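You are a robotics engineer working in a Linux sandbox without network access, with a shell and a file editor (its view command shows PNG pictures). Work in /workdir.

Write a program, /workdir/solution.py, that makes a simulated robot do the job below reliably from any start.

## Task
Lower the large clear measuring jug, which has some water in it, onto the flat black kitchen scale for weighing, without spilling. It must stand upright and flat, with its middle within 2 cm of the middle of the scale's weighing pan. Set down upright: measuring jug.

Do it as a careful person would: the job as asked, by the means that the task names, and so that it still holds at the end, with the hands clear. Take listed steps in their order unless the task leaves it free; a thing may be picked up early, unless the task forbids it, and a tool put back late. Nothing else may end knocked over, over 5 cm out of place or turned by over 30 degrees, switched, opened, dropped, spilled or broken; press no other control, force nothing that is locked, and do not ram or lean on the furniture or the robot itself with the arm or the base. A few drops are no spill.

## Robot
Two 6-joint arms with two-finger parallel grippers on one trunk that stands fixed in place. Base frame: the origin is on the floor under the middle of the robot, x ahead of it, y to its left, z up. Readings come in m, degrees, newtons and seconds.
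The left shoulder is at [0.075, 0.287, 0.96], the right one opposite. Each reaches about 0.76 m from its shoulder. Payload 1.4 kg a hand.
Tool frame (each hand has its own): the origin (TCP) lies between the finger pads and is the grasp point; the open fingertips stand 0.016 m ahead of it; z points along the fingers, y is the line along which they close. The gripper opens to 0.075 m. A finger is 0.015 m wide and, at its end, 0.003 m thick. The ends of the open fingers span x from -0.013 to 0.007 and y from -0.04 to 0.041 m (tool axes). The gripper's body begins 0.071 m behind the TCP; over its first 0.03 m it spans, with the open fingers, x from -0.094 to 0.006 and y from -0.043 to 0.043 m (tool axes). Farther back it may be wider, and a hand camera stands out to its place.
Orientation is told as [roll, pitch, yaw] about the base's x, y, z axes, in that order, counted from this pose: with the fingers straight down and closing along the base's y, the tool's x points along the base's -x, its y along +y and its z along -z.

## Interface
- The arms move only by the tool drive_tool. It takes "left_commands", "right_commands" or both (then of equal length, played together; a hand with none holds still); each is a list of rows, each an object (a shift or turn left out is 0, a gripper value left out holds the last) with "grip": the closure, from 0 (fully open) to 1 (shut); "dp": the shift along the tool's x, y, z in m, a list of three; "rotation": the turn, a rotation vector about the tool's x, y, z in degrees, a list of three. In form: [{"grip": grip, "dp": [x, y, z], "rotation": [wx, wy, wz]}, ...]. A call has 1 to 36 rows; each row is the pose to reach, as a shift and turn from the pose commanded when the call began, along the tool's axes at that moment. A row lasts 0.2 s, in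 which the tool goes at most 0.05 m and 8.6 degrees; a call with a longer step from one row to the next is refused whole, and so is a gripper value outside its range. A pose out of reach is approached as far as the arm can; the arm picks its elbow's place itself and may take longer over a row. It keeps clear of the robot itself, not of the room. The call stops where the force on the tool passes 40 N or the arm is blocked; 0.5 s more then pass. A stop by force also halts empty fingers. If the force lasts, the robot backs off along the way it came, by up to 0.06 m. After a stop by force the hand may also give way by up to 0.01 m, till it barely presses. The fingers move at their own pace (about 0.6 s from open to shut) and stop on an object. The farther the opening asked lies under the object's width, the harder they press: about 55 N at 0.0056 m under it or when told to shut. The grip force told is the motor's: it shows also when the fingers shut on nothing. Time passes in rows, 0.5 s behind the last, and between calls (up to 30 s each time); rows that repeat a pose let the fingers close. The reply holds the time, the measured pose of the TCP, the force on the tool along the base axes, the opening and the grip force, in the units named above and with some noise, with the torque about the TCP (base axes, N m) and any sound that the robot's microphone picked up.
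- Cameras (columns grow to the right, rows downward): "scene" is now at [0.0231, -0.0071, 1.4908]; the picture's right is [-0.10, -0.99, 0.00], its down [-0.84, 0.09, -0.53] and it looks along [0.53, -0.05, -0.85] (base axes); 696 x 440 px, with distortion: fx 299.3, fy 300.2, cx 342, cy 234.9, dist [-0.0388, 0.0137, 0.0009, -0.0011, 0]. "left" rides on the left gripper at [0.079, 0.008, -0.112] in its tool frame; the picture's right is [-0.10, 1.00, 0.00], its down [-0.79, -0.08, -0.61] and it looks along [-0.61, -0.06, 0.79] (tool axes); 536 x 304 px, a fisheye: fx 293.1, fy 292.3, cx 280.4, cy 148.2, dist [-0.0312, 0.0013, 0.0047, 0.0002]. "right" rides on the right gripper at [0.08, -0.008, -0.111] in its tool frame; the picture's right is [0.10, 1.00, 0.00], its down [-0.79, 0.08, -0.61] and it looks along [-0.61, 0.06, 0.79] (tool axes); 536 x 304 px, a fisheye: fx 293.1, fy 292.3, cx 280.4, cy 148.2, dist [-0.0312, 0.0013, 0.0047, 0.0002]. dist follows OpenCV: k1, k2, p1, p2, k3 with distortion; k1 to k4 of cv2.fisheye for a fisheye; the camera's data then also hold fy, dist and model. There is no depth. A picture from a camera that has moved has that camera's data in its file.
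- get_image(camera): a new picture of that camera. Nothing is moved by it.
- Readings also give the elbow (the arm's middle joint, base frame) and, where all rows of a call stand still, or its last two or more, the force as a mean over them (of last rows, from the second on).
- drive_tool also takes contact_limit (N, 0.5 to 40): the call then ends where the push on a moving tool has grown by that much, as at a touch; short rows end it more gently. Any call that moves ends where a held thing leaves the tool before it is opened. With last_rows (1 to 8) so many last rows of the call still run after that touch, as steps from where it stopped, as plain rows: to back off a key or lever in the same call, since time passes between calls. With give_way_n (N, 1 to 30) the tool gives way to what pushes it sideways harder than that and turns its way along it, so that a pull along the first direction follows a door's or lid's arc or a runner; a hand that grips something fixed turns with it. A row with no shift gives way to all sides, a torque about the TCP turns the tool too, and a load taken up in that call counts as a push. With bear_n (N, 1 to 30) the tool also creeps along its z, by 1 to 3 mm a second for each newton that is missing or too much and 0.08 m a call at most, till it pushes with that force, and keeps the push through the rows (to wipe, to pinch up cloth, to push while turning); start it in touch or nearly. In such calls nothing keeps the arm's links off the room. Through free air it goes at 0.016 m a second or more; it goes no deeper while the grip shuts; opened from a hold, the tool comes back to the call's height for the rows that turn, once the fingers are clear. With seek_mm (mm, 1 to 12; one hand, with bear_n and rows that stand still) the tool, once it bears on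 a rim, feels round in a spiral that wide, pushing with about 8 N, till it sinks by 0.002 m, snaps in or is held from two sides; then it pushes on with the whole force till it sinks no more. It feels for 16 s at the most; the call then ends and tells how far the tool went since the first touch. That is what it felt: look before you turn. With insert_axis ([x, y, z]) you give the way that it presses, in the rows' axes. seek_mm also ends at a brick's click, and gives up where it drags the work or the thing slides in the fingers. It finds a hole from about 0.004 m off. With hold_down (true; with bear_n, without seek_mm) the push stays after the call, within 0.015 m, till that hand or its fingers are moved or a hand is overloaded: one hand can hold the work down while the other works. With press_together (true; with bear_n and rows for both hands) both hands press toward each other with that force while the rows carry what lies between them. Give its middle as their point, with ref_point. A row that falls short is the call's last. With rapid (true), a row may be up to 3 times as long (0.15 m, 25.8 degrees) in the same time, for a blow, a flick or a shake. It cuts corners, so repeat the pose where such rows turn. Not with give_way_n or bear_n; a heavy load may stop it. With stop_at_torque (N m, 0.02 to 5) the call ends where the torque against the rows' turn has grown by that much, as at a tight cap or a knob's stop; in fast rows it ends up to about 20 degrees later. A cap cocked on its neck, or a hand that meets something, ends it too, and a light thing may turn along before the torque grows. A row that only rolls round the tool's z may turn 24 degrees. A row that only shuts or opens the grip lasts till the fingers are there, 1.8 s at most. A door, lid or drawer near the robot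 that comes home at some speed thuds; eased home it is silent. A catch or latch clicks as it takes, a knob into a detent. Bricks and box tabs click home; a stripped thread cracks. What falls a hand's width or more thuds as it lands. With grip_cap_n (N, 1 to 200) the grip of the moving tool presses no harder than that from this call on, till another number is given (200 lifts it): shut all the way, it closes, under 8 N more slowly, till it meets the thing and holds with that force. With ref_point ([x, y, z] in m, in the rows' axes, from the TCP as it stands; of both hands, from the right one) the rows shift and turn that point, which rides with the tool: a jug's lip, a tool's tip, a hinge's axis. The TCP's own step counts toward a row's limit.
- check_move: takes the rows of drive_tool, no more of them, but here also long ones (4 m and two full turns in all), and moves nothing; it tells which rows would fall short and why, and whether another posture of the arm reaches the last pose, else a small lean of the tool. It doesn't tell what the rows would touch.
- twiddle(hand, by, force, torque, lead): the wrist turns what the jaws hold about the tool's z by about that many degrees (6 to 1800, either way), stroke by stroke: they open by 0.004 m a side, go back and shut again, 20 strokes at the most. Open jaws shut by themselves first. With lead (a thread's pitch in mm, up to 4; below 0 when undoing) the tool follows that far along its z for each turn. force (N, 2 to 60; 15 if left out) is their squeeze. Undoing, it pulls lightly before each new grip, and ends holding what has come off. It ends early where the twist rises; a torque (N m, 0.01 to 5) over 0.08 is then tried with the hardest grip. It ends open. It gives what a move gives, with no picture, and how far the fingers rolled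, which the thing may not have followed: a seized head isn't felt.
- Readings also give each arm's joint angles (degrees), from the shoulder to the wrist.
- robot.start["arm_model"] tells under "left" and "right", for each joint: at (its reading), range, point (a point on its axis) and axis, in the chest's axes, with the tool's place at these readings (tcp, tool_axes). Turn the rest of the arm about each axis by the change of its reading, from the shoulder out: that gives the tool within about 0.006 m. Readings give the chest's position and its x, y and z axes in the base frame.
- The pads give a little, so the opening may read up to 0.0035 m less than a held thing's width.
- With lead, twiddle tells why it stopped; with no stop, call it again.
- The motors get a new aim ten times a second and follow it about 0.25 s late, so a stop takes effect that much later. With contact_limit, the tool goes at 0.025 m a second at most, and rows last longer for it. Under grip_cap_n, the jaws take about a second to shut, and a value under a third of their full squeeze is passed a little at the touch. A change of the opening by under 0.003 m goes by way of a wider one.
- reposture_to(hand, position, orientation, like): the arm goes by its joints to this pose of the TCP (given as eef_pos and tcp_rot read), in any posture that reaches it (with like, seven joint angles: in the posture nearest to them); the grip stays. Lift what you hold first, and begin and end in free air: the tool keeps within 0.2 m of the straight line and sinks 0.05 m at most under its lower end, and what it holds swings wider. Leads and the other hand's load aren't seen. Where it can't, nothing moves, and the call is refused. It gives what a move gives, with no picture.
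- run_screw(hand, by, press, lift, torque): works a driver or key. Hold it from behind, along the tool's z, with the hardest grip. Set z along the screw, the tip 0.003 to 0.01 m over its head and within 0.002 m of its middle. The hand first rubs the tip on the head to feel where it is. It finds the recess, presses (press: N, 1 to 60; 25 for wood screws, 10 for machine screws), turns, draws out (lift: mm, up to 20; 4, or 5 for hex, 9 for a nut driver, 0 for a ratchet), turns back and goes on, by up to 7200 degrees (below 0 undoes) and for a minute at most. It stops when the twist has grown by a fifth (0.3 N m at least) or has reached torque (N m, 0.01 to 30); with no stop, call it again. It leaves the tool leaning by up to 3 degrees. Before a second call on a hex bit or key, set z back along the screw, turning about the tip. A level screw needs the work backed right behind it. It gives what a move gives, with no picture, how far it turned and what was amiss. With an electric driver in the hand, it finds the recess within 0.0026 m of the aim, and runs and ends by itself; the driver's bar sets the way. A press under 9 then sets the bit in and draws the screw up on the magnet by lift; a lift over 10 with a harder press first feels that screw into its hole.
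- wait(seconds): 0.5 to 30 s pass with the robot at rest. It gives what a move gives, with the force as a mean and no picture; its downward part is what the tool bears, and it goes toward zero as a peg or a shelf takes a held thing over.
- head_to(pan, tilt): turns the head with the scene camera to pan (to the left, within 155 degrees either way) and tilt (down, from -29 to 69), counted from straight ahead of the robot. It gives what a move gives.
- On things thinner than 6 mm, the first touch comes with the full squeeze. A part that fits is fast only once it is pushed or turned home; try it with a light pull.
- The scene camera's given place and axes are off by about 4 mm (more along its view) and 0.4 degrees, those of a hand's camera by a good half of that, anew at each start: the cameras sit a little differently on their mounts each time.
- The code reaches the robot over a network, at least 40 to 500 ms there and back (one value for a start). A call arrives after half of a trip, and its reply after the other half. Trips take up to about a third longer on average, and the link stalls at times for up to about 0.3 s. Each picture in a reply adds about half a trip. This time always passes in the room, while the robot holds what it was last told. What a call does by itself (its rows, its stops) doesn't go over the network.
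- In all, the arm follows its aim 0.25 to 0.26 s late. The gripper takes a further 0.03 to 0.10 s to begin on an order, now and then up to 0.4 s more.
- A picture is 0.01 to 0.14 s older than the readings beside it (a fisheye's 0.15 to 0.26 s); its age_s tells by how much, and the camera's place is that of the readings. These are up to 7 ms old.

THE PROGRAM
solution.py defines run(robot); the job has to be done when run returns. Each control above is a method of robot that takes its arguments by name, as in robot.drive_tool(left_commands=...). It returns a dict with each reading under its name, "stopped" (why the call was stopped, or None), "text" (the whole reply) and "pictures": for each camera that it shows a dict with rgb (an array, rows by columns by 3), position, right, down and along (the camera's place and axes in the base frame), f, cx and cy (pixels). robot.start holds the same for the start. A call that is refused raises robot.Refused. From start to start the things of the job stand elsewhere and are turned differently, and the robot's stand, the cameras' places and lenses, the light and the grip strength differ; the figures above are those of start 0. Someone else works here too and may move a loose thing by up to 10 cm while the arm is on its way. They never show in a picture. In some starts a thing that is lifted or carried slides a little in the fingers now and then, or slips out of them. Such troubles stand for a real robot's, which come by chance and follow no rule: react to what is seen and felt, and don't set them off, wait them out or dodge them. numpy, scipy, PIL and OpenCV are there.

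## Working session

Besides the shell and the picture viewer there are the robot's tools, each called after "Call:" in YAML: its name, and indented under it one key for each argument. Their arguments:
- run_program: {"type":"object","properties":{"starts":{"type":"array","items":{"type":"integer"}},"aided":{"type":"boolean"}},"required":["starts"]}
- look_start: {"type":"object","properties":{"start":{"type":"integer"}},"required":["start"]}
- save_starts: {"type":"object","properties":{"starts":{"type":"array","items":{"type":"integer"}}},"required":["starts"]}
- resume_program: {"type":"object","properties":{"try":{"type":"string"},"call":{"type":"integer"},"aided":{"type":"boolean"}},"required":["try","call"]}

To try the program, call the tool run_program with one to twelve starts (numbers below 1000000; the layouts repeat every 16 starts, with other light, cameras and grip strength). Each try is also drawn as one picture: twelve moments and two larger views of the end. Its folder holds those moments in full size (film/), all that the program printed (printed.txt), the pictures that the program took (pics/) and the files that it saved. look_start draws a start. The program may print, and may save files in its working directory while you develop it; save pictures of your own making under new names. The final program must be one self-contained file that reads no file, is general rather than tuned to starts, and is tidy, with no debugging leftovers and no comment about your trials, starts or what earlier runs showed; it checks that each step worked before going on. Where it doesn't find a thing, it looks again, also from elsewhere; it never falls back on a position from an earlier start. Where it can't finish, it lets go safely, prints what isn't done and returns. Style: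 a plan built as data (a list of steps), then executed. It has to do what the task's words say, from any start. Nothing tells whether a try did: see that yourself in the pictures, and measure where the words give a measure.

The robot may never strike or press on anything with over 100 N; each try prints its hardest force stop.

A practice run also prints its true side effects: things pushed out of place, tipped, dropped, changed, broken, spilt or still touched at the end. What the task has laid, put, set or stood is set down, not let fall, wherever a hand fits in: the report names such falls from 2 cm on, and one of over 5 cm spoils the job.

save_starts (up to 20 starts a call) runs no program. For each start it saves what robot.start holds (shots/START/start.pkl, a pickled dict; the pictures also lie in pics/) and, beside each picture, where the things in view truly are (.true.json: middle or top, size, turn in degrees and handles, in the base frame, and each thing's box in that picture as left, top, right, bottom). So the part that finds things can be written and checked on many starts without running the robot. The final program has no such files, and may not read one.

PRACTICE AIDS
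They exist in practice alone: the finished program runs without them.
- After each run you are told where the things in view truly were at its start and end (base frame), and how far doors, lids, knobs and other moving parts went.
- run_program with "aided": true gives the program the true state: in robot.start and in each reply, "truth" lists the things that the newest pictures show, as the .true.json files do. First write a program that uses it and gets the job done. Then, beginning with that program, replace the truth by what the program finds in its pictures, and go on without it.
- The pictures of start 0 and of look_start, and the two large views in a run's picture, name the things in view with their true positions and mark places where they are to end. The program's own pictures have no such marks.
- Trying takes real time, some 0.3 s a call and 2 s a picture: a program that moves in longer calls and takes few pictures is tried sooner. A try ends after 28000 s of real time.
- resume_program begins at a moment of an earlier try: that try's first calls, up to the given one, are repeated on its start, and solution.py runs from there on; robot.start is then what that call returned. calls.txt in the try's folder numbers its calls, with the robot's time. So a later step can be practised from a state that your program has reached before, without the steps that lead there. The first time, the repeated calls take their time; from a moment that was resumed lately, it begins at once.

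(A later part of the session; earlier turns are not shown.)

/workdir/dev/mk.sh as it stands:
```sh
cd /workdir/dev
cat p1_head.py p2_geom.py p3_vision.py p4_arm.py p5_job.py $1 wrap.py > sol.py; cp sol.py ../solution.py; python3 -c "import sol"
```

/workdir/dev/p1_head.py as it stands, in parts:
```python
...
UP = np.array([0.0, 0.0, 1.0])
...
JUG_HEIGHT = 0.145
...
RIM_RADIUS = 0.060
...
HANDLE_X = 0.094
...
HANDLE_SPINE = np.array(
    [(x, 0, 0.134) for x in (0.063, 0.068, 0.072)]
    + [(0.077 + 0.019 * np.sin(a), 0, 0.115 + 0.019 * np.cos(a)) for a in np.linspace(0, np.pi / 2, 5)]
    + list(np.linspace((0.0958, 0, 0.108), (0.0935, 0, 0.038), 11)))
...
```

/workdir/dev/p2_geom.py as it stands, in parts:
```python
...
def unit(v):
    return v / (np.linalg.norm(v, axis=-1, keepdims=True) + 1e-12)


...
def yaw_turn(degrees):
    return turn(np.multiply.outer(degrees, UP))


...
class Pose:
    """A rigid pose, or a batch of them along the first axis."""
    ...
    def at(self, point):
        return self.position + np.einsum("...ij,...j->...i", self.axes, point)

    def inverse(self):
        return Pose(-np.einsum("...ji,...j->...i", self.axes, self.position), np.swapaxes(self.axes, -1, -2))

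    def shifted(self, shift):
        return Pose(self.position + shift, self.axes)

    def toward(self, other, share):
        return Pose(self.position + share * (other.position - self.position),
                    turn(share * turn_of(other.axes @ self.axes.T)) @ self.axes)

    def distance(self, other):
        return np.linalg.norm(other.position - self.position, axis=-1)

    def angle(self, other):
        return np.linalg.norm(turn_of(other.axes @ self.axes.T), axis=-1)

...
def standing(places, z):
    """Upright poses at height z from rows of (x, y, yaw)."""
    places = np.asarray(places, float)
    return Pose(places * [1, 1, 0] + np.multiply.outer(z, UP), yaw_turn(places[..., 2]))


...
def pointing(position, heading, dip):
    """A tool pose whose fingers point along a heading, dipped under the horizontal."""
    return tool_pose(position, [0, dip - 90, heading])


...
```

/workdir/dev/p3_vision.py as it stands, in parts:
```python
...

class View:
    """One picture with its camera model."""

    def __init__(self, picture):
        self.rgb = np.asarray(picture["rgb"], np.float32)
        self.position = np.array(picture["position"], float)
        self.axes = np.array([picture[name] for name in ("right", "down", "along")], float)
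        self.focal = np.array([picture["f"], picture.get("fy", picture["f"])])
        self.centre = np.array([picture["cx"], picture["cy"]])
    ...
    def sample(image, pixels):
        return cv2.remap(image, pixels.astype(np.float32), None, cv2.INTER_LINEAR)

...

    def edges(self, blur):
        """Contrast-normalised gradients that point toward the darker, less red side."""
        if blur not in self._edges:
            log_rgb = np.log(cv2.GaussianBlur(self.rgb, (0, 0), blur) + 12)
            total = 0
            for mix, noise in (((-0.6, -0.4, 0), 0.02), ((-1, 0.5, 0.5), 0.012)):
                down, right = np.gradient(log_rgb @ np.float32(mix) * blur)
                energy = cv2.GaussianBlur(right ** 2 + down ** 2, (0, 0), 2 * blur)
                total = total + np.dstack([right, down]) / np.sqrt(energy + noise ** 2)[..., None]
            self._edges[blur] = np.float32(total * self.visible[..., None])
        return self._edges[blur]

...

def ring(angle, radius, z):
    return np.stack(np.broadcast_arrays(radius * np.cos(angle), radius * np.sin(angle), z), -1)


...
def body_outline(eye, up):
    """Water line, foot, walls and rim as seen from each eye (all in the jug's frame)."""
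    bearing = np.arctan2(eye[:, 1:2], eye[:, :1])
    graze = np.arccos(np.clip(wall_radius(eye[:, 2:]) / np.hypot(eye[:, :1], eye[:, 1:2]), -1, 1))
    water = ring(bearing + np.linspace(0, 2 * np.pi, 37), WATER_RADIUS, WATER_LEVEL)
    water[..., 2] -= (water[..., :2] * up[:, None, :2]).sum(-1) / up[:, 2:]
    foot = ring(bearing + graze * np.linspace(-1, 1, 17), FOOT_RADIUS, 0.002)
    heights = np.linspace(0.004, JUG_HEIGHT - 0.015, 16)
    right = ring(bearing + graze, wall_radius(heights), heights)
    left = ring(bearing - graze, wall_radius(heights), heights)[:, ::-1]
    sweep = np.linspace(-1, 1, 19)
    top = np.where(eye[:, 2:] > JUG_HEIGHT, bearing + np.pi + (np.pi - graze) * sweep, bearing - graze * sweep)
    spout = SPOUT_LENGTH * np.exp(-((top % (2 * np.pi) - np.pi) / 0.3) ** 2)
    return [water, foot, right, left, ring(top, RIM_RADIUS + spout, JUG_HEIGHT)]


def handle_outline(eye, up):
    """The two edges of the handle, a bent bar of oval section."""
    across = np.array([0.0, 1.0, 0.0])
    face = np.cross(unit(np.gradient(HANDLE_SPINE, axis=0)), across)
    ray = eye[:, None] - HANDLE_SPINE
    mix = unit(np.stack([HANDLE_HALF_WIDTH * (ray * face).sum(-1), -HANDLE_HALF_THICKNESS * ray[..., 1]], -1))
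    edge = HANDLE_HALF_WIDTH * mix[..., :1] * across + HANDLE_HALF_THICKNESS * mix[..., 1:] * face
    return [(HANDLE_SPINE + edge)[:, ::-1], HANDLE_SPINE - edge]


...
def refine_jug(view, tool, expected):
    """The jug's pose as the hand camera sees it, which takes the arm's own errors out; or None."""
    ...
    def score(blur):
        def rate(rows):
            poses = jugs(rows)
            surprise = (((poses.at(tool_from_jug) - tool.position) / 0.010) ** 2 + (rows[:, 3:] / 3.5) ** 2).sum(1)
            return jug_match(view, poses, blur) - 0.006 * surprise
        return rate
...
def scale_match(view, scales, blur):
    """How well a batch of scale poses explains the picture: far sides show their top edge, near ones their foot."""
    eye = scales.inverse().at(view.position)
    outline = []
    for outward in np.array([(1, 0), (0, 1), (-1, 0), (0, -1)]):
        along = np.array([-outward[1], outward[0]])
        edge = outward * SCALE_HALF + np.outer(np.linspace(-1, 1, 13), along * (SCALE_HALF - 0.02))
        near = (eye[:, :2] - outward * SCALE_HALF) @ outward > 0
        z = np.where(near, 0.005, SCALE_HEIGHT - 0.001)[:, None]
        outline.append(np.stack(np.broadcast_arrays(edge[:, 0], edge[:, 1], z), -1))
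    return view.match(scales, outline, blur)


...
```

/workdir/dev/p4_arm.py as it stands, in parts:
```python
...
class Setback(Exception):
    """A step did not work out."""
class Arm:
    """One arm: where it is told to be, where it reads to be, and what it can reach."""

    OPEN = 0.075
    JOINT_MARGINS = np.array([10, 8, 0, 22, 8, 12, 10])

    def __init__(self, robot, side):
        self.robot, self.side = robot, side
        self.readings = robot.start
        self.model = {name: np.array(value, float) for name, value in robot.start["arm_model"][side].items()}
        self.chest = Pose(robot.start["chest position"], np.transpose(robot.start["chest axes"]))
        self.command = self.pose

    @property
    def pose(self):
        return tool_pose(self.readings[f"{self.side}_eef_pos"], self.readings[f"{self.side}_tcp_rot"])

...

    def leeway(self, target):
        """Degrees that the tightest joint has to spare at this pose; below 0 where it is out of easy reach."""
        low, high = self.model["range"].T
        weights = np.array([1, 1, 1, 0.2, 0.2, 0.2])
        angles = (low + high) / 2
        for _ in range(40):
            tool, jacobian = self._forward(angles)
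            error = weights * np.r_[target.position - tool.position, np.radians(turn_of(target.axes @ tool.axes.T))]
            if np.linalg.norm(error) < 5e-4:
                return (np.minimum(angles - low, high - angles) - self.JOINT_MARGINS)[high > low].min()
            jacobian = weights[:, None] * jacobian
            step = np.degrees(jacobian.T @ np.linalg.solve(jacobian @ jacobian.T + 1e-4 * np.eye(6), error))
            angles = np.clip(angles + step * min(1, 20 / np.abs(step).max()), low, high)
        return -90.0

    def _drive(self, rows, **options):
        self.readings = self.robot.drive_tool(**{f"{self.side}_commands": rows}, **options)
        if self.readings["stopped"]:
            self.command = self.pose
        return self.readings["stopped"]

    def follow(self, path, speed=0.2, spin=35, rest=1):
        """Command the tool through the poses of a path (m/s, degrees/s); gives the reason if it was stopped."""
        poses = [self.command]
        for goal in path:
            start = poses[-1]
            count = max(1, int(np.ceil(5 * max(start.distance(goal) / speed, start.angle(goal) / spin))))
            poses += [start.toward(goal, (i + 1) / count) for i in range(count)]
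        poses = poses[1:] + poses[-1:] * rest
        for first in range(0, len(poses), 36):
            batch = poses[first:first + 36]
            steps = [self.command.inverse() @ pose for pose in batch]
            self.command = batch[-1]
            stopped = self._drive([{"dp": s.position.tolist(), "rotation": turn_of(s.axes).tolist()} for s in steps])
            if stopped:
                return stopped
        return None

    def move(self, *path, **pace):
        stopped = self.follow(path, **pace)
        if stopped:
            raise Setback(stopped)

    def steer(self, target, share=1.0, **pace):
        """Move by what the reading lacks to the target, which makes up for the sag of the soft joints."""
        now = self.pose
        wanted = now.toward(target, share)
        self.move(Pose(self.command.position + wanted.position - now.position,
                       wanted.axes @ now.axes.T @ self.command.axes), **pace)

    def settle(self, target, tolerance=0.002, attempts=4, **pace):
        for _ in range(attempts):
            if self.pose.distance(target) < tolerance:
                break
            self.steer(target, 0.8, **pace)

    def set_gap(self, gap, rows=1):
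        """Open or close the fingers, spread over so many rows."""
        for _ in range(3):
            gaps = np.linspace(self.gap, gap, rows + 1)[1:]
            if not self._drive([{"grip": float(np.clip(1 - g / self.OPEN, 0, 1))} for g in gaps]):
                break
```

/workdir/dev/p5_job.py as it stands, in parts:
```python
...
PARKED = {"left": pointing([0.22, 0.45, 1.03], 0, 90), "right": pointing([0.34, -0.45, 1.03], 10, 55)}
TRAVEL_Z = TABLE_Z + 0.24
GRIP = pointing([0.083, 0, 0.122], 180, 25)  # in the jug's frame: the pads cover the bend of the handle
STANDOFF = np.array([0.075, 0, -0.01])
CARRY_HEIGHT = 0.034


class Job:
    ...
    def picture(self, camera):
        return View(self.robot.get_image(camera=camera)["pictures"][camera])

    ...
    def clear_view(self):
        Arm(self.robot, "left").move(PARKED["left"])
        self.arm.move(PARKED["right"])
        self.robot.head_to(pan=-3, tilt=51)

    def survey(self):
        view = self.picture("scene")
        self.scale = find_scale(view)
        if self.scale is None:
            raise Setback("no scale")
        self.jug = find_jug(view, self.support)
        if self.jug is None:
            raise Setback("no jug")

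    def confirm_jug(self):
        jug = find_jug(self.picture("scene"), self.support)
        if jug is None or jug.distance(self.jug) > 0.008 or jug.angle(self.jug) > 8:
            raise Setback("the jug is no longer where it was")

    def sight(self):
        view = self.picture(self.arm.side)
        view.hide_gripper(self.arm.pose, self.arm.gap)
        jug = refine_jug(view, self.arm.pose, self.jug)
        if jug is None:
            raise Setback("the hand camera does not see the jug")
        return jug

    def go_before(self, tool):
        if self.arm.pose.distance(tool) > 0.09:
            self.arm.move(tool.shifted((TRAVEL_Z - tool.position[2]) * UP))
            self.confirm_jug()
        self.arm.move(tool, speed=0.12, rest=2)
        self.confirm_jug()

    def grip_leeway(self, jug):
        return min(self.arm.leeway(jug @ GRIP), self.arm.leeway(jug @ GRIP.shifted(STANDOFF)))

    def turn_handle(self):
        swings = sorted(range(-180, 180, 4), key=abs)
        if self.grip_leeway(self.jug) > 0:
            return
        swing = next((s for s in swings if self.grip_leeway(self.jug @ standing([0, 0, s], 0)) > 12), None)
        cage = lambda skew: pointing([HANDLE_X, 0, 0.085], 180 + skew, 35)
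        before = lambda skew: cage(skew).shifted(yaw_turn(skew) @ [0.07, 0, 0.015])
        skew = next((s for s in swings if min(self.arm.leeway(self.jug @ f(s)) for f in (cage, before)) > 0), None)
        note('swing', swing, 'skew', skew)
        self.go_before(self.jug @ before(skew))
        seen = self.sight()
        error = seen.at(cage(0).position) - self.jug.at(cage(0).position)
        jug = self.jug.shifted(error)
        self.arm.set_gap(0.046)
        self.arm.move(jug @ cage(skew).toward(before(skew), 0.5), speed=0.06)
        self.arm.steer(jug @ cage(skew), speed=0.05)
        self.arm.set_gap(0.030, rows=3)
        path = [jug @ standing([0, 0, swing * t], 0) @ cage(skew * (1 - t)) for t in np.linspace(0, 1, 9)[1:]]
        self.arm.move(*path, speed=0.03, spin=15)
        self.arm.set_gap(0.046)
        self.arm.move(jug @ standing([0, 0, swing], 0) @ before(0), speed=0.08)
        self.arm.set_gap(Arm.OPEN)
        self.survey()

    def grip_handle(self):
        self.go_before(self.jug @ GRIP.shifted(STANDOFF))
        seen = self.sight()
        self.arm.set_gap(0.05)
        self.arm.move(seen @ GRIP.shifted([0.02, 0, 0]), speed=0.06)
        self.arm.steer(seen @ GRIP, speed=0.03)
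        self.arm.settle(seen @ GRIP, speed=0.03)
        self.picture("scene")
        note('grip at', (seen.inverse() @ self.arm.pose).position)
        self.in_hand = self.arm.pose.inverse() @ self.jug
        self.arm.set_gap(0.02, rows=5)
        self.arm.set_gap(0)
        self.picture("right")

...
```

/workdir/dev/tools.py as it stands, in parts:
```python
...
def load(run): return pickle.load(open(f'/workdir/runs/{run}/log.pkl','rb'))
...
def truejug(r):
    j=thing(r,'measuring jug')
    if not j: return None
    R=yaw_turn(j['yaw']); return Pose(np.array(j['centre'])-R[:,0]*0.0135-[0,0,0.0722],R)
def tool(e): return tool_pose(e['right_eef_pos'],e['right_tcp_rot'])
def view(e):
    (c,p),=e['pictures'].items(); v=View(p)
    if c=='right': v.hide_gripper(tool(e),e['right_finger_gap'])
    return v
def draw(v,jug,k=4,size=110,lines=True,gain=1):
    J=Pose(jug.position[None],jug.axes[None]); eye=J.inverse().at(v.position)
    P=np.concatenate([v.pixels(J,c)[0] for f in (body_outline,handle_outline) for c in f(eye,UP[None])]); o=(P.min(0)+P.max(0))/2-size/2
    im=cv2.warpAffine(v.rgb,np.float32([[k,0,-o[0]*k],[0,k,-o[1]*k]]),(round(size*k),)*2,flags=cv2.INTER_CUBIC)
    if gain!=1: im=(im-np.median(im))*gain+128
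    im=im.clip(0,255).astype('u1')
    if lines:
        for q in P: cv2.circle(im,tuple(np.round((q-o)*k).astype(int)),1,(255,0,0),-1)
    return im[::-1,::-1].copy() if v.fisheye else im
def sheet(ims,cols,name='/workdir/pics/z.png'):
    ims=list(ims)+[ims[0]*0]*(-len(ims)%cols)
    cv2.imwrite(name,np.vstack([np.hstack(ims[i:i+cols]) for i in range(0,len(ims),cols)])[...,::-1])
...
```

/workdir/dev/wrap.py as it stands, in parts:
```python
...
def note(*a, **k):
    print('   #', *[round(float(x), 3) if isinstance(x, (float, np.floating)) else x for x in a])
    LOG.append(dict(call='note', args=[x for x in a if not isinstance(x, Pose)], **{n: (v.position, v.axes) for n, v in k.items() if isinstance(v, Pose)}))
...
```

View /workdir/pics/z.png

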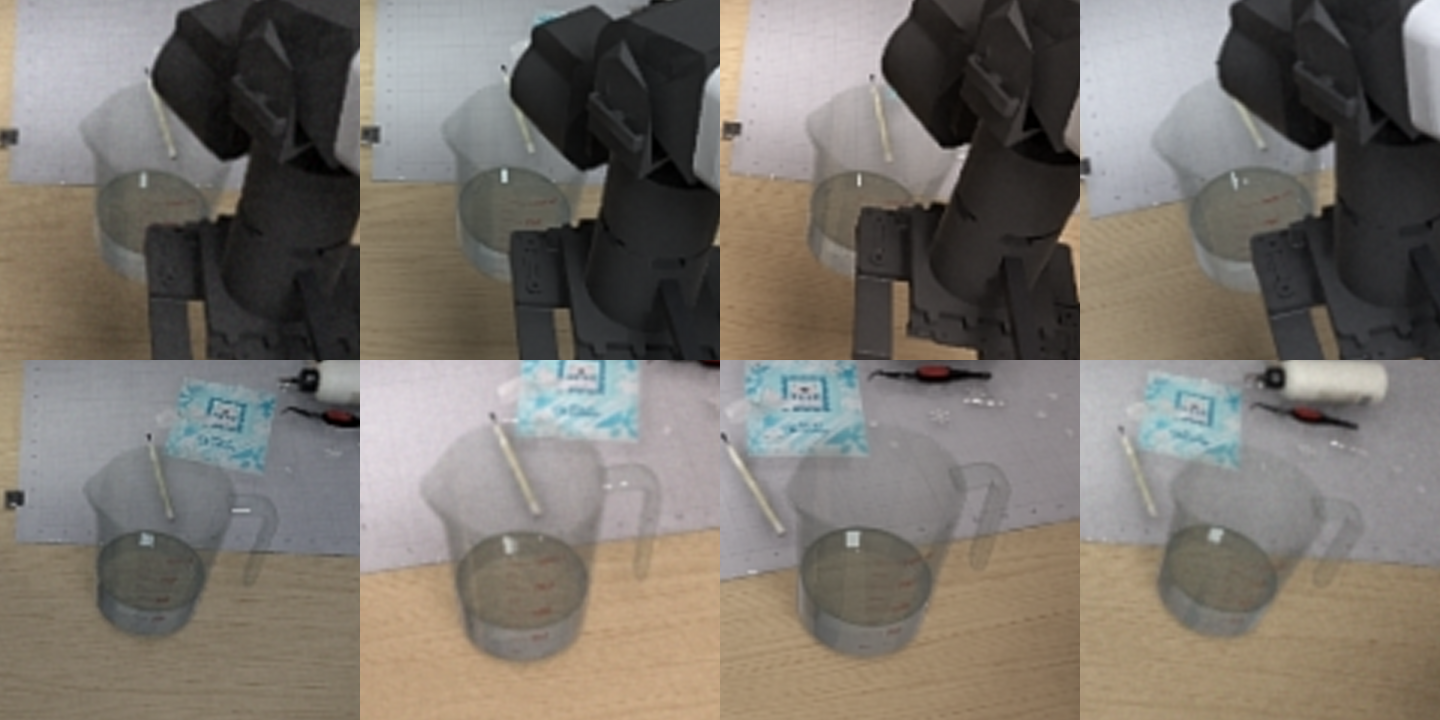

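```bash
cd /workdir/dev; cat > ed.py <<'E'
def sub(f,a,b):
    s=open(f).read(); assert s.count(a)==1,(f,a[:60],s.count(a)); open(f,'w').write(s.replace(a,b))
def between(f,a,z,b):
    s=open(f).read(); i=s.index(a); j=s.index(z,i) if z else len(s); open(f,'w').write(s[:i]+b+s[j:])
E
python3 - <<'E'
from ed import *
f='p3_vision.py'
between(f,'    def edges(self','\n\ndef ring','''    def edges(self, blur, faint):
        """Gradients toward the darker, less red side, scaled by the local contrast.

        With faint, strong edges count for little: clear plastic never makes them.
        """
        if (blur, faint) not in self._edges:
            log_rgb = np.log(cv2.GaussianBlur(self.rgb, (0, 0), blur) + 12)
            total = 0
            for mix, floor in (((-0.6, -0.4, 0), 0.02), ((-1, 0.8, 0.2), 0.011)):
                down, right = np.gradient(log_rgb @ np.float32(mix) * blur / floor)
                energy = 1 + cv2.GaussianBlur(right ** 2 + down ** 2, (0, 0), 2 * blur)[..., None]
                total = total + np.dstack([right, down]) / (energy / 2 if faint else np.sqrt(energy))
            self._edges[blur, faint] = np.float32(total * self.visible[..., None])
        return self._edges[blur, faint]

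    def match(self, poses, outline, blur):
        """Mean edge strength along the curves of an outline, for each of a batch of poses."""
        strengths = []
        for curve in outline:
            pixels = self.pixels(poses, curve.points)
            along = unit(np.diff(pixels, axis=1))
            edge = self.sample(self.edges(blur, curve.faint), (pixels[:, 1:] + pixels[:, :-1]) / 2)
            strengths.append(edge[..., 0] * along[..., 1] - edge[..., 1] * along[..., 0])
        return np.hstack(strengths).mean(1)
''')
sub(f,'class View:','Curve = namedtuple("Curve", "points faint")  # runs anticlockwise round the thing as the camera sees it\n\n\nclass View:')
sub(f,'return [water, foot, right, left, ring(top, RIM_RADIUS + spout, JUG_HEIGHT)]','''rim = ring(top, RIM_RADIUS + spout, JUG_HEIGHT)
    return [Curve(water, False), Curve(foot, False), Curve(right, False), Curve(left, False), Curve(rim, True)]''')
sub(f,'return [(HANDLE_SPINE + edge)[:, ::-1], HANDLE_SPINE - edge]','return [Curve((HANDLE_SPINE + edge)[:, ::-1], True), Curve(HANDLE_SPINE - edge, True)]')
sub(f,'outline.append(np.stack(np.broadcast_arrays(edge[:, 0], edge[:, 1], z), -1))','outline.append(Curve(np.stack(np.broadcast_arrays(edge[:, 0], edge[:, 1], z), -1), False))')
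sub(f,'0.006 * surprise','0.012 * surprise')
sub('tools.py','v.pixels(J,c)','v.pixels(J,c.points)')
f='p4_arm.py'
sub(f,'    JOINT_MARGINS = np.array([10, 8, 0, 22, 8, 12, 10])\n','    COMFORT = np.array([(10, 10), (8, 8), (0, 0), (25, 10), (22, 22), (22, 22), (22, 22)])  # degrees off joint ends\n')
sub(f,'def leeway(self, target):','def leeway(self, target, margins=COMFORT):')
sub(f,'(np.minimum(angles - low, high - angles) - self.JOINT_MARGINS)[high > low].min()','(np.c_[angles - low, high - angles] - margins)[high > low].min()')
between(f,'        if self.readings["stopped"]:','\n    def follow','''        stopped = self.readings["stopped"]
        if not stopped and "out of reach" in self.readings["text"]:
            stopped = "the arm fell short of its aim"
        if stopped:
            self.command = self.pose
        return stopped
''')
sub(f,'        poses = poses[1:] + poses[-1:] * rest\n','''        if any(self.leeway(pose, margins=0) < 0 for pose in poses[1:]):
            return "the way leads out of the arm's reach"
        poses = poses[1:] + poses[-1:] * rest
''')
between(f,'        self.move(Pose(self.command.position','\n    def settle','''        command = Pose(self.command.position + wanted.position - now.position,
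                       wanted.axes @ now.axes.T @ self.command.axes)
        if command.distance(wanted) > 0.06 or command.angle(wanted) > 12:
            raise Setback("the arm does not follow")
        self.move(command, **pace)
''')
f='p5_job.py'
sub(f,'STANDOFF = np.array([0.075, 0, -0.01])\nCARRY_HEIGHT = 0.034\n','''STANDOFF = np.array([0.075, 0, 0])
CARRY_HEIGHT = 0.034


def astride(skew, back=0.0):
    """In the jug's frame: the fingers either side of the handle's middle, or that far back from it."""
    return pointing([HANDLE_X, 0, 0.085] + yaw_turn(skew) @ [back, 0, back / 6], 180 + skew, 38)
''')
between(f,'    def go_before','    def grip_handle','''    def go_before(self, tool):
        if self.arm.pose.distance(tool) > 0.06:
            above = [*tool.position[:2], TRAVEL_Z]
            options = (Pose(above, tool.toward(PARKED["right"], share).axes) for share in np.linspace(0.2, 1, 5))
            self.arm.move(next(pose for pose in options if self.arm.leeway(pose) > 0))
            self.confirm_jug()
        self.arm.move(tool, speed=0.12, rest=2)
        self.confirm_jug()

    def grip_leeway(self, jug):
        return min(self.arm.leeway(jug @ pose) for pose in (astride(0, 0.065), GRIP.shifted(0.05 * UP)))

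    def turn_handle(self):
        swings = sorted(range(-180, 180, 4), key=abs)
        if self.grip_leeway(self.jug) > 0:
            return
        swing = max(swings, key=lambda s: min(10, self.grip_leeway(self.jug @ standing([0, 0, s], 0))) - 0.05 * abs(s))
        skew = next((s for s in swings if min(self.arm.leeway(self.jug @ astride(s, b)) for b in (0, 0.065)) > -5), None)
        note('swing', swing, 'skew', skew)
        self.go_before(self.jug @ astride(skew, 0.065))
        seen = self.sight()
        jug = self.jug.shifted(seen.at(astride(0).position) - self.jug.at(astride(0).position))
        self.arm.set_gap(0.046)
        self.arm.move(jug @ astride(skew, 0.035), speed=0.06)
        self.arm.steer(jug @ astride(skew), speed=0.05)
        self.arm.set_gap(0.030, rows=3)
        path = [jug @ standing([0, 0, swing * t], 0) @ astride(skew * (1 - t)) for t in np.linspace(0, 1, 9)[1:]]
        self.arm.move(*path, speed=0.03, spin=15)
        self.arm.set_gap(0.046)
        self.arm.move(jug @ standing([0, 0, swing], 0) @ astride(0, 0.065), speed=0.08)
        self.arm.set_gap(Arm.OPEN)
        self.survey()

''')
sub(f,'self.go_before(self.jug @ GRIP.shifted(STANDOFF))','self.go_before(self.jug @ astride(0, 0.065))')
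sub(f,'''        self.arm.set_gap(0.05)
        self.arm.move(seen @ GRIP.shifted([0.02, 0, 0]), speed=0.06)
''','''        self.arm.move(seen @ GRIP.shifted([0.04, 0, 0]), speed=0.06, rest=2)
        self.sight()
        self.arm.set_gap(0.05)
''')
sub(f,'''        self.picture("scene")
        note('grip''','''        self.picture("scene"); self.picture("right")
        note('grip''')
E
sh mk.sh; python3 -c "
from tools import *
for run in ('005_start0','005_start4'):
  for e in load(run):
    if e['call']=='get_image' and 'right' in e['pictures'] and e['n']<20: refine_jug(view(e),tool(e),truejug(e))
for r in load('003_start0'):
    if 'right' in r['pictures']:
        e={**r['readings'],**r}; refine_jug(view(e),tool(e),truejug(e))
"
```

```text
   # refine tcp err [-0.0043 -0.0086  0.0001] rot [-1.1619 -2.5753  1.0153] 1.273 0.931
   # refine tcp err [0.0001 0.0063 0.0108] rot [-3.3407  4.5682 -0.0572] 1.091 1.088
   # refine tcp err [-0.0113 -0.0011  0.0092] rot [-1.6986 -2.6039  0.1167] 1.338 1.551
   # refine tcp err [-0.0077 -0.0053  0.0076] rot [-2.3106 -2.7464  0.0375] 1.223 1.4
   # refine tcp err [-0.006  -0.0103 -0.0052] rot [ 0.7155 -3.0835  0.6334] 1.122 0.952
   # refine tcp err [-0.002  -0.0098  0.0013] rot [-2.0284 -2.488   1.2595] 1.41 1.25
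   # refine tcp err [-0.0004 -0.0075  0.0028] rot [-2.6943 -2.515   1.4165] 1.256 1.297
   # refine tcp err [-0.0049 -0.0095  0.0025] rot [-0.8734 -3.2454 -0.0154] 1.172 1.258
   # refine tcp err [-0.0079 -0.0067  0.0089] rot [-1.3596 -2.9577  3.6323] 1.281 1.224
   # refine tcp err [-0.0088 -0.0015  0.0085] rot [-1.3474 -2.5775  0.9167] 1.069 1.345
```

Call:
run_program:
  starts: [0,4,10]
  aided: true

```text
start 0: the program ran to its end; ended at 89 s after 68 calls; force stops 0; side effects: none; picture: runs/007_start0/film.png
truly, at the start (base frame, m): measuring jug middle [0.472, -0.143, 0.852], turned -90.0 degrees; kitchen scale pan top [0.598, 0.13, 0.798], turned -90.0 degrees; kitchen scale tare button middle [0.494, 0.075, 0.799], slid to -0.0 (shut 0.0, open 0.002); kitchen scale middle [0.58, 0.13, 0.789], turned -90.0 degrees
truly, at the end (base frame, m): measuring jug middle [0.605, 0.125, 0.87], turned -114.0 degrees; kitchen scale pan top [0.598, 0.13, 0.798], turned -90.0 degrees
truly, parts that move: kitchen scale tare button slides from 0 (shut) to 2 (open) mm: -0 at the start, -0 to -0 on the way, -0 at the end; card front turns from 0 (shut) to 172 (open) degrees: -0 at the start, -0 to -0 on the way, -0 at the end; ribbon bow turns from -4 (shut) to 60 (open) degrees: 0 at the start, 0 to 0 on the way, 0 at the end; ribbon bow turns from -4 (shut) to 60 (open) degrees: 0 at the start, 0 to 0 on the way, 0 at the end; ribbon bow turns from -9 (shut) to 60 (open) degrees: -4.5 at the start, -4.5 to -4.5 on the way, -4.5 at the end; tweezer grip turns from 0 (shut) to 4 (open) degrees: -0 at the start, -0 to -0 on the way, -0 at the end; ribbon bow turns from -9 (shut) to 60 (open) degrees: -4.5 at the start, -4.5 to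 -4.5 on the way, -4.5 at the end; filming light switch slides from 0 (shut) to 10 (open) mm: -0 at the start, -0 to -0 on the way, -0 at the end

start 4: the program ran to its end; ended at 8 s after 4 calls; force stops 0; side effects: none; picture: runs/007_start4/film.png
truly, at the start (base frame, m): measuring jug middle [0.653, -0.098, 0.852], turned -90.0 degrees; kitchen scale pan top [0.698, 0.13, 0.798], turned -90.0 degrees; kitchen scale tare button middle [0.594, 0.075, 0.799], slid to -0.0 (shut 0.0, open 0.002); kitchen scale middle [0.68, 0.13, 0.789], turned -90.0 degrees
truly, at the end (base frame, m): measuring jug middle [0.653, -0.098, 0.852], turned -90.0 degrees; kitchen scale pan top [0.698, 0.13, 0.798], turned -90.0 degrees
truly, parts that move: kitchen scale tare button slides from 0 (shut) to 2 (open) mm: -0 at the start, -0 to -0 on the way, -0 at the end
CRASH Traceback (most recent call last):
File "solution.py", line 657, in run
File "solution.py", line 623, in run
File "solution.py", line 550, in turn_handle
File "solution.py", line 535, in go_before
StopIteration

start 10: the program ran to its end; ended at 71 s after 58 calls; force stops 0; side effects: jug tipped; jug is still touched; picture: runs/007_start10/film.png
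truly, at the start (base frame, m): measuring jug middle [0.431, -0.264, 0.852], turned -90.0 degrees; kitchen scale pan top [0.598, 0.13, 0.798], turned -90.0 degrees; kitchen scale tare button middle [0.494, 0.075, 0.799], slid to -0.0 (shut 0.0, open 0.002); kitchen scale middle [0.58, 0.13, 0.789], turned -90.0 degrees
truly, at the end (base frame, m): measuring jug middle [0.585, 0.046, 0.885], turned -130.0 degrees; kitchen scale pan top [0.598, 0.135, 0.798], turned -90.0 degrees; kitchen scale tare button middle [0.495, 0.079, 0.799], slid to -0.0 (shut 0.0, open 0.002); kitchen scale middle [0.58, 0.135, 0.789], turned -90.0 degrees; ribbon bow middle [0.834, -0.202, 0.789], turned to -4.5 degrees (shut -9.0, open 60.0); card strip middle [0.915, 0.16, 0.78], turned -84.0 degrees; card offcut middle [0.675, 0.394, 0.784], turned -95.0 degrees; filming light switch middle [0.6, 0.331, 1.257], slid to -0.0 (shut 0.0, open 0.01); card strip middle [0.915, 0.205, 0.78], turned -89.0 degrees; ribbon bow middle [0.838, -0.233, 0.792], turned to 0.0 degrees (shut -4.0, open 60.0); card offcut middle [0.675, 0.418, 0.784], turned -91.0 degrees; scrap tray middle [0.675, 0.43, 0.792], turned -90.0 degrees; card strip middle [0.915, 0.25, 0.78], turned -94.0 degrees; card front middle [0.829, -0.263, 0.788], turned to -0.0 degrees (shut 0.0, open 172.0); card offcut middle [0.675, 0.442, 0.784], turned -87.0 degrees
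truly, parts that move: kitchen scale tare button slides from 0 (shut) to 2 (open) mm: -0 at the start, -0 to -0 on the way, -0 at the end; tweezer grip turns from 0 (shut) to 4 (open) degrees: -0 at the start, -0 to -0 on the way, -0 at the end; card front turns from 0 (shut) to 172 (open) degrees: -0 at the start, -0 to -0 on the way, -0 at the end; ribbon bow turns from -4 (shut) to 60 (open) degrees: 0 at the start, 0 to 0 on the way, 0 at the end; ribbon bow turns from -9 (shut) to 60 (open) degrees: -4.5 at the start, -4.5 to -4.5 on the way, -4.5 at the end; ribbon bow turns from -9 (shut) to 60 (open) degrees: -4.5 at the start, -4.5 to -4.5 on the way, -4.5 at the end; filming light switch slides from 0 (shut) to 10 (open) mm: -0 at the start, -0 to -0 on the way, -0 at the end; ribbon bow turns from -4 (shut) to 60 (open) degrees: 0 at the start, 0 to 0 on the way, 0 at the end
SETBACK the arm does not follow
```

```bash
cd /workdir/runs; grep '#' 007_start0/trace.txt | grep -v find_; grep -v get_image 007_start0/trace.txt | sed -n '/== lift/,/let_go/p'| tr -d ','; echo; sed -n '1,/== lift/p' 007_start10/trace.txt | grep -E '#|^  1[2-6] ' | grep -v find_| tr -d ','; sed -n '/grip at/,$p' 007_start10/trace.txt | grep -v get_image | tr -d ','; cd ../dev; python3 -c "
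from tools import *
L=load('007_start0'); S=[e for e in L if e['call']=='get_image' and 'scene' in e['pictures']]; H=[e for e in L if e['call']=='get_image' and 'right' in e['pictures']]
L=load('007_start10'); S2=[e for e in L if e['call']=='get_image' and 'scene' in e['pictures']]; H2=[e for e in L if e['call']=='get_image' and 'right' in e['pictures']]
ims=[draw(view(e),truejug(e),2,152,False) for e in S[-4:]+S2[-1:]]+[e['pictures']['right']['rgb'][::-1,::-1][:,100:404] for e in H[2:4]+H[5:6]+H[-3:-2]+H[-1:]+H2[4:7]+H2[-2:]]
sheet(ims,5)"
```

```text
   # swing -28 skew -8
   # refine tcp err [-0.0022 -0.0097  0.0017] rot [-1.7187 -2.9065  0.9434] 1.343 1.206
   # refine tcp err [-0.0031 -0.0116 -0.0018] rot [-0.0985 -3.2944  0.9489] 1.231 1.006
   # refine tcp err [-0.0039 -0.0148 -0.0029] rot [ 0.2304 -3.7322  0.2347] 1.043 1.167
   # grip at [ 0.0818 -0.      0.1211]
== lift
  31 r 45.5 [0.4363 -0.2036 0.9085] [12.1 -61.7 59.2] F [0.1 -0.4 -6.8] g 0.0215 53.2 ([0.451 -0.149 0.856] -108.0 4) 
  32 r 47.3 [0.4422 -0.2041 0.9234] [10.4 -61.9 60.2] F [7.7 -4.3 -5.3] g 0.0215 53.7 ([0.458 -0.152 0.87] -109.0 5) 
  33 r 48.6 [0.4441 -0.2029 0.9302] [8.3 -63.2 62.6] F [0.8 -0.8 -6.3] g 0.0215 53.5 ([0.461 -0.15 0.877] -109.0 3) 
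  34 r 49.7 [0.4442 -0.1998 0.9338] [8.4 -64.6 63.1] F [3.2 -0.7 -5.1] g 0.0215 52.8 ([0.461 -0.146 0.882] -108.0 2) 
== carry
  37 r 52.2 [0.4594 -0.1607 0.9411] [8.3 -66.0 63.0] F [-4.1 -0.1 -3.8] g 0.0215 53.8 ([0.477 -0.105 0.892] -109.0 1) 
  38 r 54.0 [0.4816 -0.1244 0.9306] [8.6 -64.4 62.0] F [-4.1 -1.0 -3.9] g 0.0215 53.5 ([0.5 -0.07 0.881] -110.0 2) 
  41 r 56.3 [0.5015 -0.0876 0.9319] [9.0 -64.2 60.5] F [-5.5 -2.1 -5.5] g 0.0215 53.0 ([0.52 -0.033 0.882] -111.0 2) 
  42 r 58.0 [0.5216 -0.0479 0.9305] [7.4 -64.3 61.6] F [-4.2 -1.9 -4.8] g 0.0215 53.4 ([0.541 0.007 0.881] -111.0 2) 
  45 r 60.4 [0.5421 -0.0096 0.9335] [7.2 -64.2 60.8] F [-4.0 -1.4 -2.4] g 0.0215 53.0 ([0.562 0.042 0.881] -113.0 6) 
  46 r 62.1 [0.5629 0.0298 0.9351] [6.6 -64.7 60.8] F [-6.2 -3.0 -5.2] g 0.0215 53.5 ([0.583 0.081 0.882] -114.0 5) 
  49 r 64.5 [0.5812 0.0675 0.9304] [7.9 -64.6 59.0] F [-7.4 -4.9 -5.4] g 0.0215 53.0 ([0.602 0.119 0.877] -114.0 5) 
  52 r 66.2 [0.5826 0.0675 0.9311] [7.2 -64.3 58.9] F [-1.7 -0.7 -4.3] g 0.0215 53.9 ([0.604 0.119 0.877] -115.0 6) 
  53 r 67.3 [0.5823 0.0678 0.9314] [7.7 -64.3 58.5] F [0.2 -0.3 -4.1] g 0.0215 53.3 ([0.603 0.119 0.877] -115.0 6) 
  54 r 68.5 [0.5812 0.0686 0.932] [8.9 -64.4 57.6] F [1.8 -0.1 -4.1] g 0.0215 52.8 ([0.601 0.12 0.878] -115.0 6) 
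  55 r 69.6 [0.5814 0.0684 0.9323] [8.4 -64.5 58.2] F [2.5 1.5 -5.0] g 0.0215 52.7 ([0.601 0.12 0.878] -115.0 6) 
== set_down
  56 r 71.3 [0.5823 0.0691 0.9279] [7.0 -65.5 59.6] F [5.3 1.9 -2.3] g 0.0215 52.8 ([0.603 0.122 0.875] -115.0 5) 
  57 r 73.0 [0.5834 0.0704 0.9245] [5.3 -67.0 61.5] F [2.5 1.2 -2.9] g 0.0215 52.8 ([0.605 0.125 0.874] -114.0 3) 
  58 r 75.1 [0.5831 0.0699 0.9237] [5.4 -66.8 61.3] F [5.0 2.2 -0.8] g 0.0215 52.8 ([0.605 0.125 0.874] -114.0 3) 
  59 r 77.3 [0.5821 0.0683 0.9217] [6.6 -65.6 60.0] F [-3.3 -1.3 0.1] g 0.0215 52.3 ([0.604 0.124 0.873] -115.0 3) 
== let_go

   # swing -48 skew -28
   # refine tcp err [-0.0011 -0.0008 -0.0003] rot [-1.5334 -2.687   0.9834] 1.463 1.13
  12 r 19.4 [0.4358 -0.3406 0.8638] [0.1 -52.0 61.8] F [2.0 -3.6 0.3] g 0.046 0.1 ([0.431 -0.264 0.852] -90.0 0) 
  13 r 20.7 [0.4357 -0.3401 0.8633] [0.3 -52.2 61.4] F [1.1 -1.3 -1.1] g 0.03 0.1 ([0.431 -0.264 0.852] -90.0 0) 
  14 r 25.0 [0.3699 -0.3134 0.867] [-1.8 -52.4 43.2] F [2.3 -3.5 -0.1] g 0.0301 0.1 ([0.406 -0.255 0.852] -121.0 0) 
  15 r 26.1 [0.3672 -0.3103 0.8656] [-1.0 -52.3 42.6] F [1.6 -2.2 -0.6] g 0.0461 0.0 ([0.406 -0.255 0.852] -121.0 0) 
  16 r 27.9 [0.3158 -0.3516 0.8723] [0.5 -51.5 41.2] F [1.0 2.2 -1.5] g 0.0461 0.0 ([0.406 -0.255 0.852] -121.0 0) 
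   # refine tcp err [-0.001  -0.0012 -0.0004] rot [-1.9318 -3.0249  1.0585] 1.433 1.141
   # refine tcp err [-0.0038 -0.0043 -0.0001] rot [-1.9257 -3.1943  0.4406] 1.195 1.053
   # grip at [0.0829 0.0016 0.1213]
   # grip at [0.0829 0.0016 0.1213]
  29 r 43.1 [0.3767 -0.3111 0.9021] [9.1 -64.9 49.3] F [1.6 -1.9 -0.4] g 0.0221 18.6 ([0.407 -0.256 0.852] -120.0 0) 
  30 r 44.2 [0.3766 -0.3111 0.9021] [9.1 -64.9 49.3] F [2.2 -2.5 0.0] g 0.0217 56.5 ([0.408 -0.256 0.853] -120.0 0) 
== lift
  32 r 46.3 [0.3701 -0.3135 0.9113] [11.4 -61.4 46.8] F [0.5 0.3 -5.7] g 0.0216 56.2 ([0.398 -0.261 0.857] -121.0 4) 
  33 r 48.0 [0.3763 -0.3165 0.9257] [10.0 -61.9 48.0] F [-0.5 0.7 -5.8] g 0.0215 55.7 ([0.4 -0.273 0.864] -122.0 12) 
  34 r 49.2 [0.381 -0.3154 0.9347] [7.4 -63.6 50.1] F [0.8 -1.5 -5.7] g 0.0215 55.3 ([0.403 -0.28 0.869] -123.0 17) 
== carry
  37 r 51.5 [0.3983 -0.2688 0.9383] [12.1 -65.7 45.6] F [0.7 -3.9 -3.7] g 0.0215 55.5 ([0.42 -0.232 0.875] -123.0 17) 
  38 r 53.2 [0.4161 -0.2277 0.9372] [10.1 -65.0 48.2] F [-2.0 -0.8 -3.2] g 0.0215 55.2 ([0.437 -0.192 0.875] -122.0 18) 
  41 r 55.3 [0.433 -0.1875 0.9313] [9.4 -64.3 49.4] F [-4.8 -0.3 -3.4] g 0.0215 55.3 ([0.454 -0.151 0.869] -122.0 19) 
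  42 r 57.2 [0.4547 -0.1482 0.9318] [9.1 -63.7 49.2] F [-3.4 -0.8 -3.7] g 0.0215 55.3 ([0.475 -0.112 0.869] -122.0 20) 
  45 r 59.6 [0.4795 -0.1041 0.9317] [8.1 -63.7 50.5] F [-4.2 -2.8 -3.3] g 0.0215 55.4 ([0.499 -0.068 0.869] -122.0 20) 
  46 r 61.3 [0.4979 -0.0634 0.9315] [7.6 -64.1 50.6] F [-4.0 -2.3 -4.1] g 0.0215 56.0 ([0.518 -0.027 0.869] -122.0 19) 
  49 r 63.7 [0.5207 -0.0233 0.9378] [7.0 -64.8 50.8] F [-7.8 -3.9 -3.3] g 0.0215 55.4 ([0.537 0.006 0.872] -123.0 25) 
  50 r 65.5 [0.5497 0.0154 0.9459] [3.0 -65.9 53.3] F [-5.9 -6.7 -1.7] g 0.0217 57.5 ([0.556 0.023 0.877] -125.0 42) 
  53 r 67.9 [0.5772 0.039 0.9516] [-0.3 -65.2 53.2] F [-6.2 -12.1 4.9] g 0.0218 57.6 ([0.582 0.037 0.883] -130.0 47) 
  56 r 70.2 [0.5795 0.0503 0.9525] [-0.4 -66.4 54.5] F [-4.1 -11.9 6.5] g 0.0218 58.0 ([0.585 0.046 0.885] -130.0 50) 
SETBACK the arm does not follow
```

View /workdir/pics/z.png

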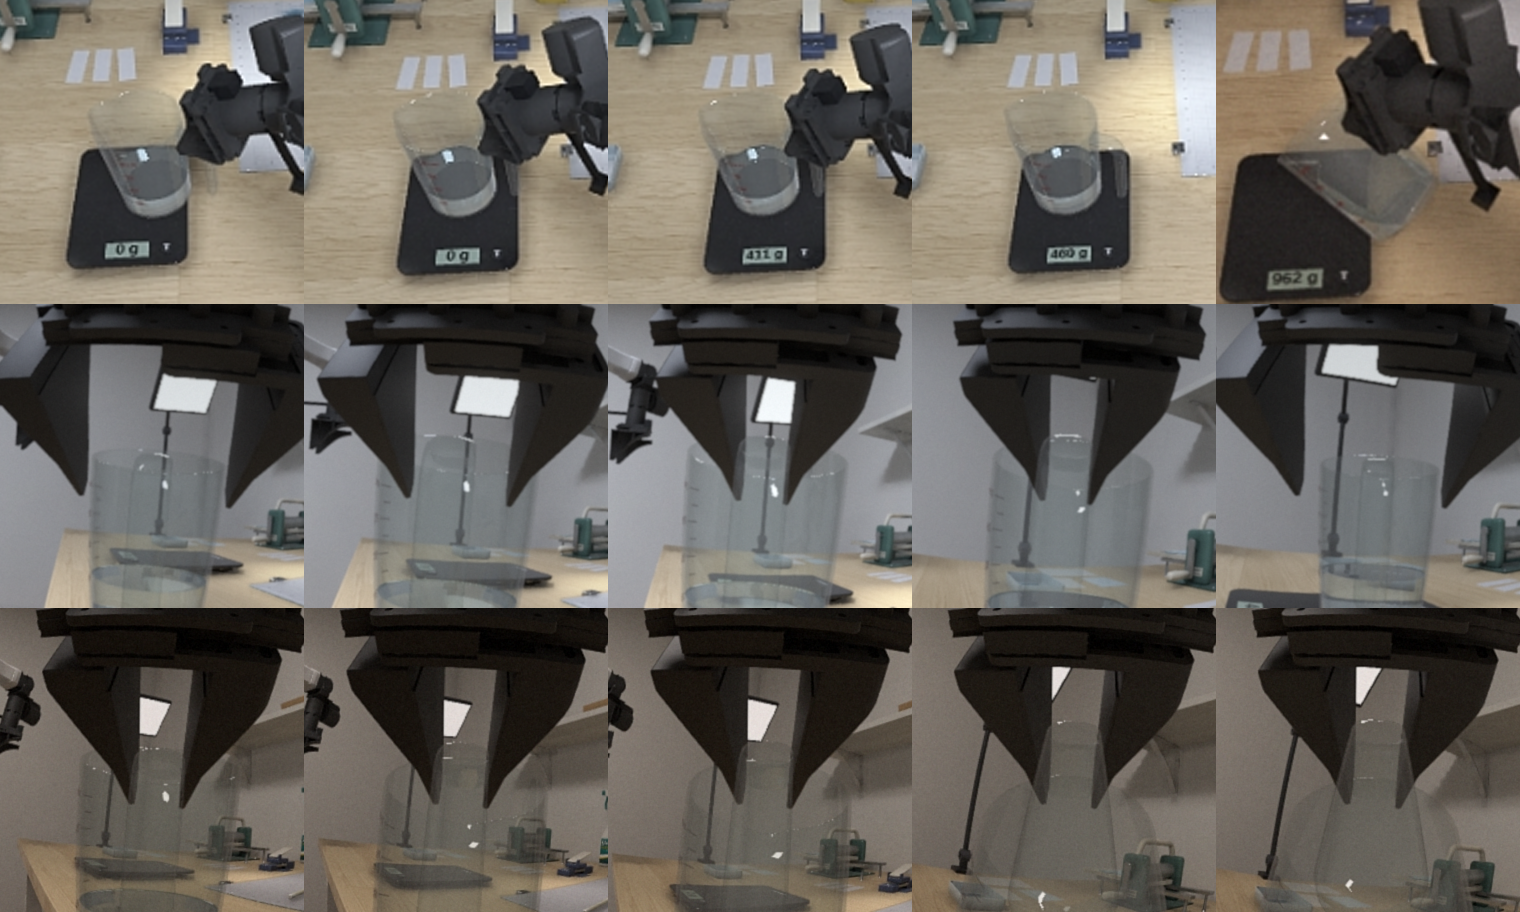

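```bash
cd /workdir/dev; cat > e3.py <<'E'

def tilt_now(job):
    return [t for t in job.arm.readings['truth'] if t['name']=='measuring jug'][0]['tilt']
def run(robot):
    global GRIP
    job=Job(robot); arm=job.arm
    job.clear_view(); job.survey(); job.turn_handle()
    for x,z,dip in CANDS:
        G=pointing([x,0,z],180,dip)
        job.survey()
        arm.move(job.jug@astride(0,0.065),speed=0.1,rest=2)
        seen=job.sight()
        arm.move(seen@G.shifted([0.03,0,0]),speed=0.06)
        arm.set_gap(0.04)
        arm.steer(seen@G,speed=0.03); arm.settle(seen@G,0.0015,speed=0.03)
        at=(seen.inverse()@arm.pose).position
        arm.set_gap(0.02,rows=5); arm.set_gap(0)
        c0=arm.command; p0=arm.pose
        arm.settle(p0.shifted(0.03*UP),0.004,5,speed=0.03)
        t0=tilt_now(job); res=[(round(arm.squeeze),t0)]
        job.picture('right')
        for cap in (45,37,30,24,19,15,11):
            if tilt_now(job)>9: break
            arm._drive([{'grip':1}]*5,grip_cap_n=cap); res.append((round(arm.squeeze),tilt_now(job)))
        print('G',(x,z,dip),at,res)
        arm._drive([{'grip':1}],grip_cap_n=200)
        arm.move(c0,speed=0.02)
        arm.set_gap(0.03,rows=5); arm.set_gap(0.075)
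        arm.move(seen@G.shifted([0.06,0,0]),speed=0.06)
CANDS=[(0.083,0.122,25),(0.083,0.112,25),(0.080,0.130,25),(0.076,0.124,25),(0.076,0.112,25),(0.076,0.095,25),(0.078,0.132,10),(0.078,0.120,35),(0.078,0.108,35),(0.080,0.112,45)]
E
sh mk.sh e3.py
```

```text
(no output)
```

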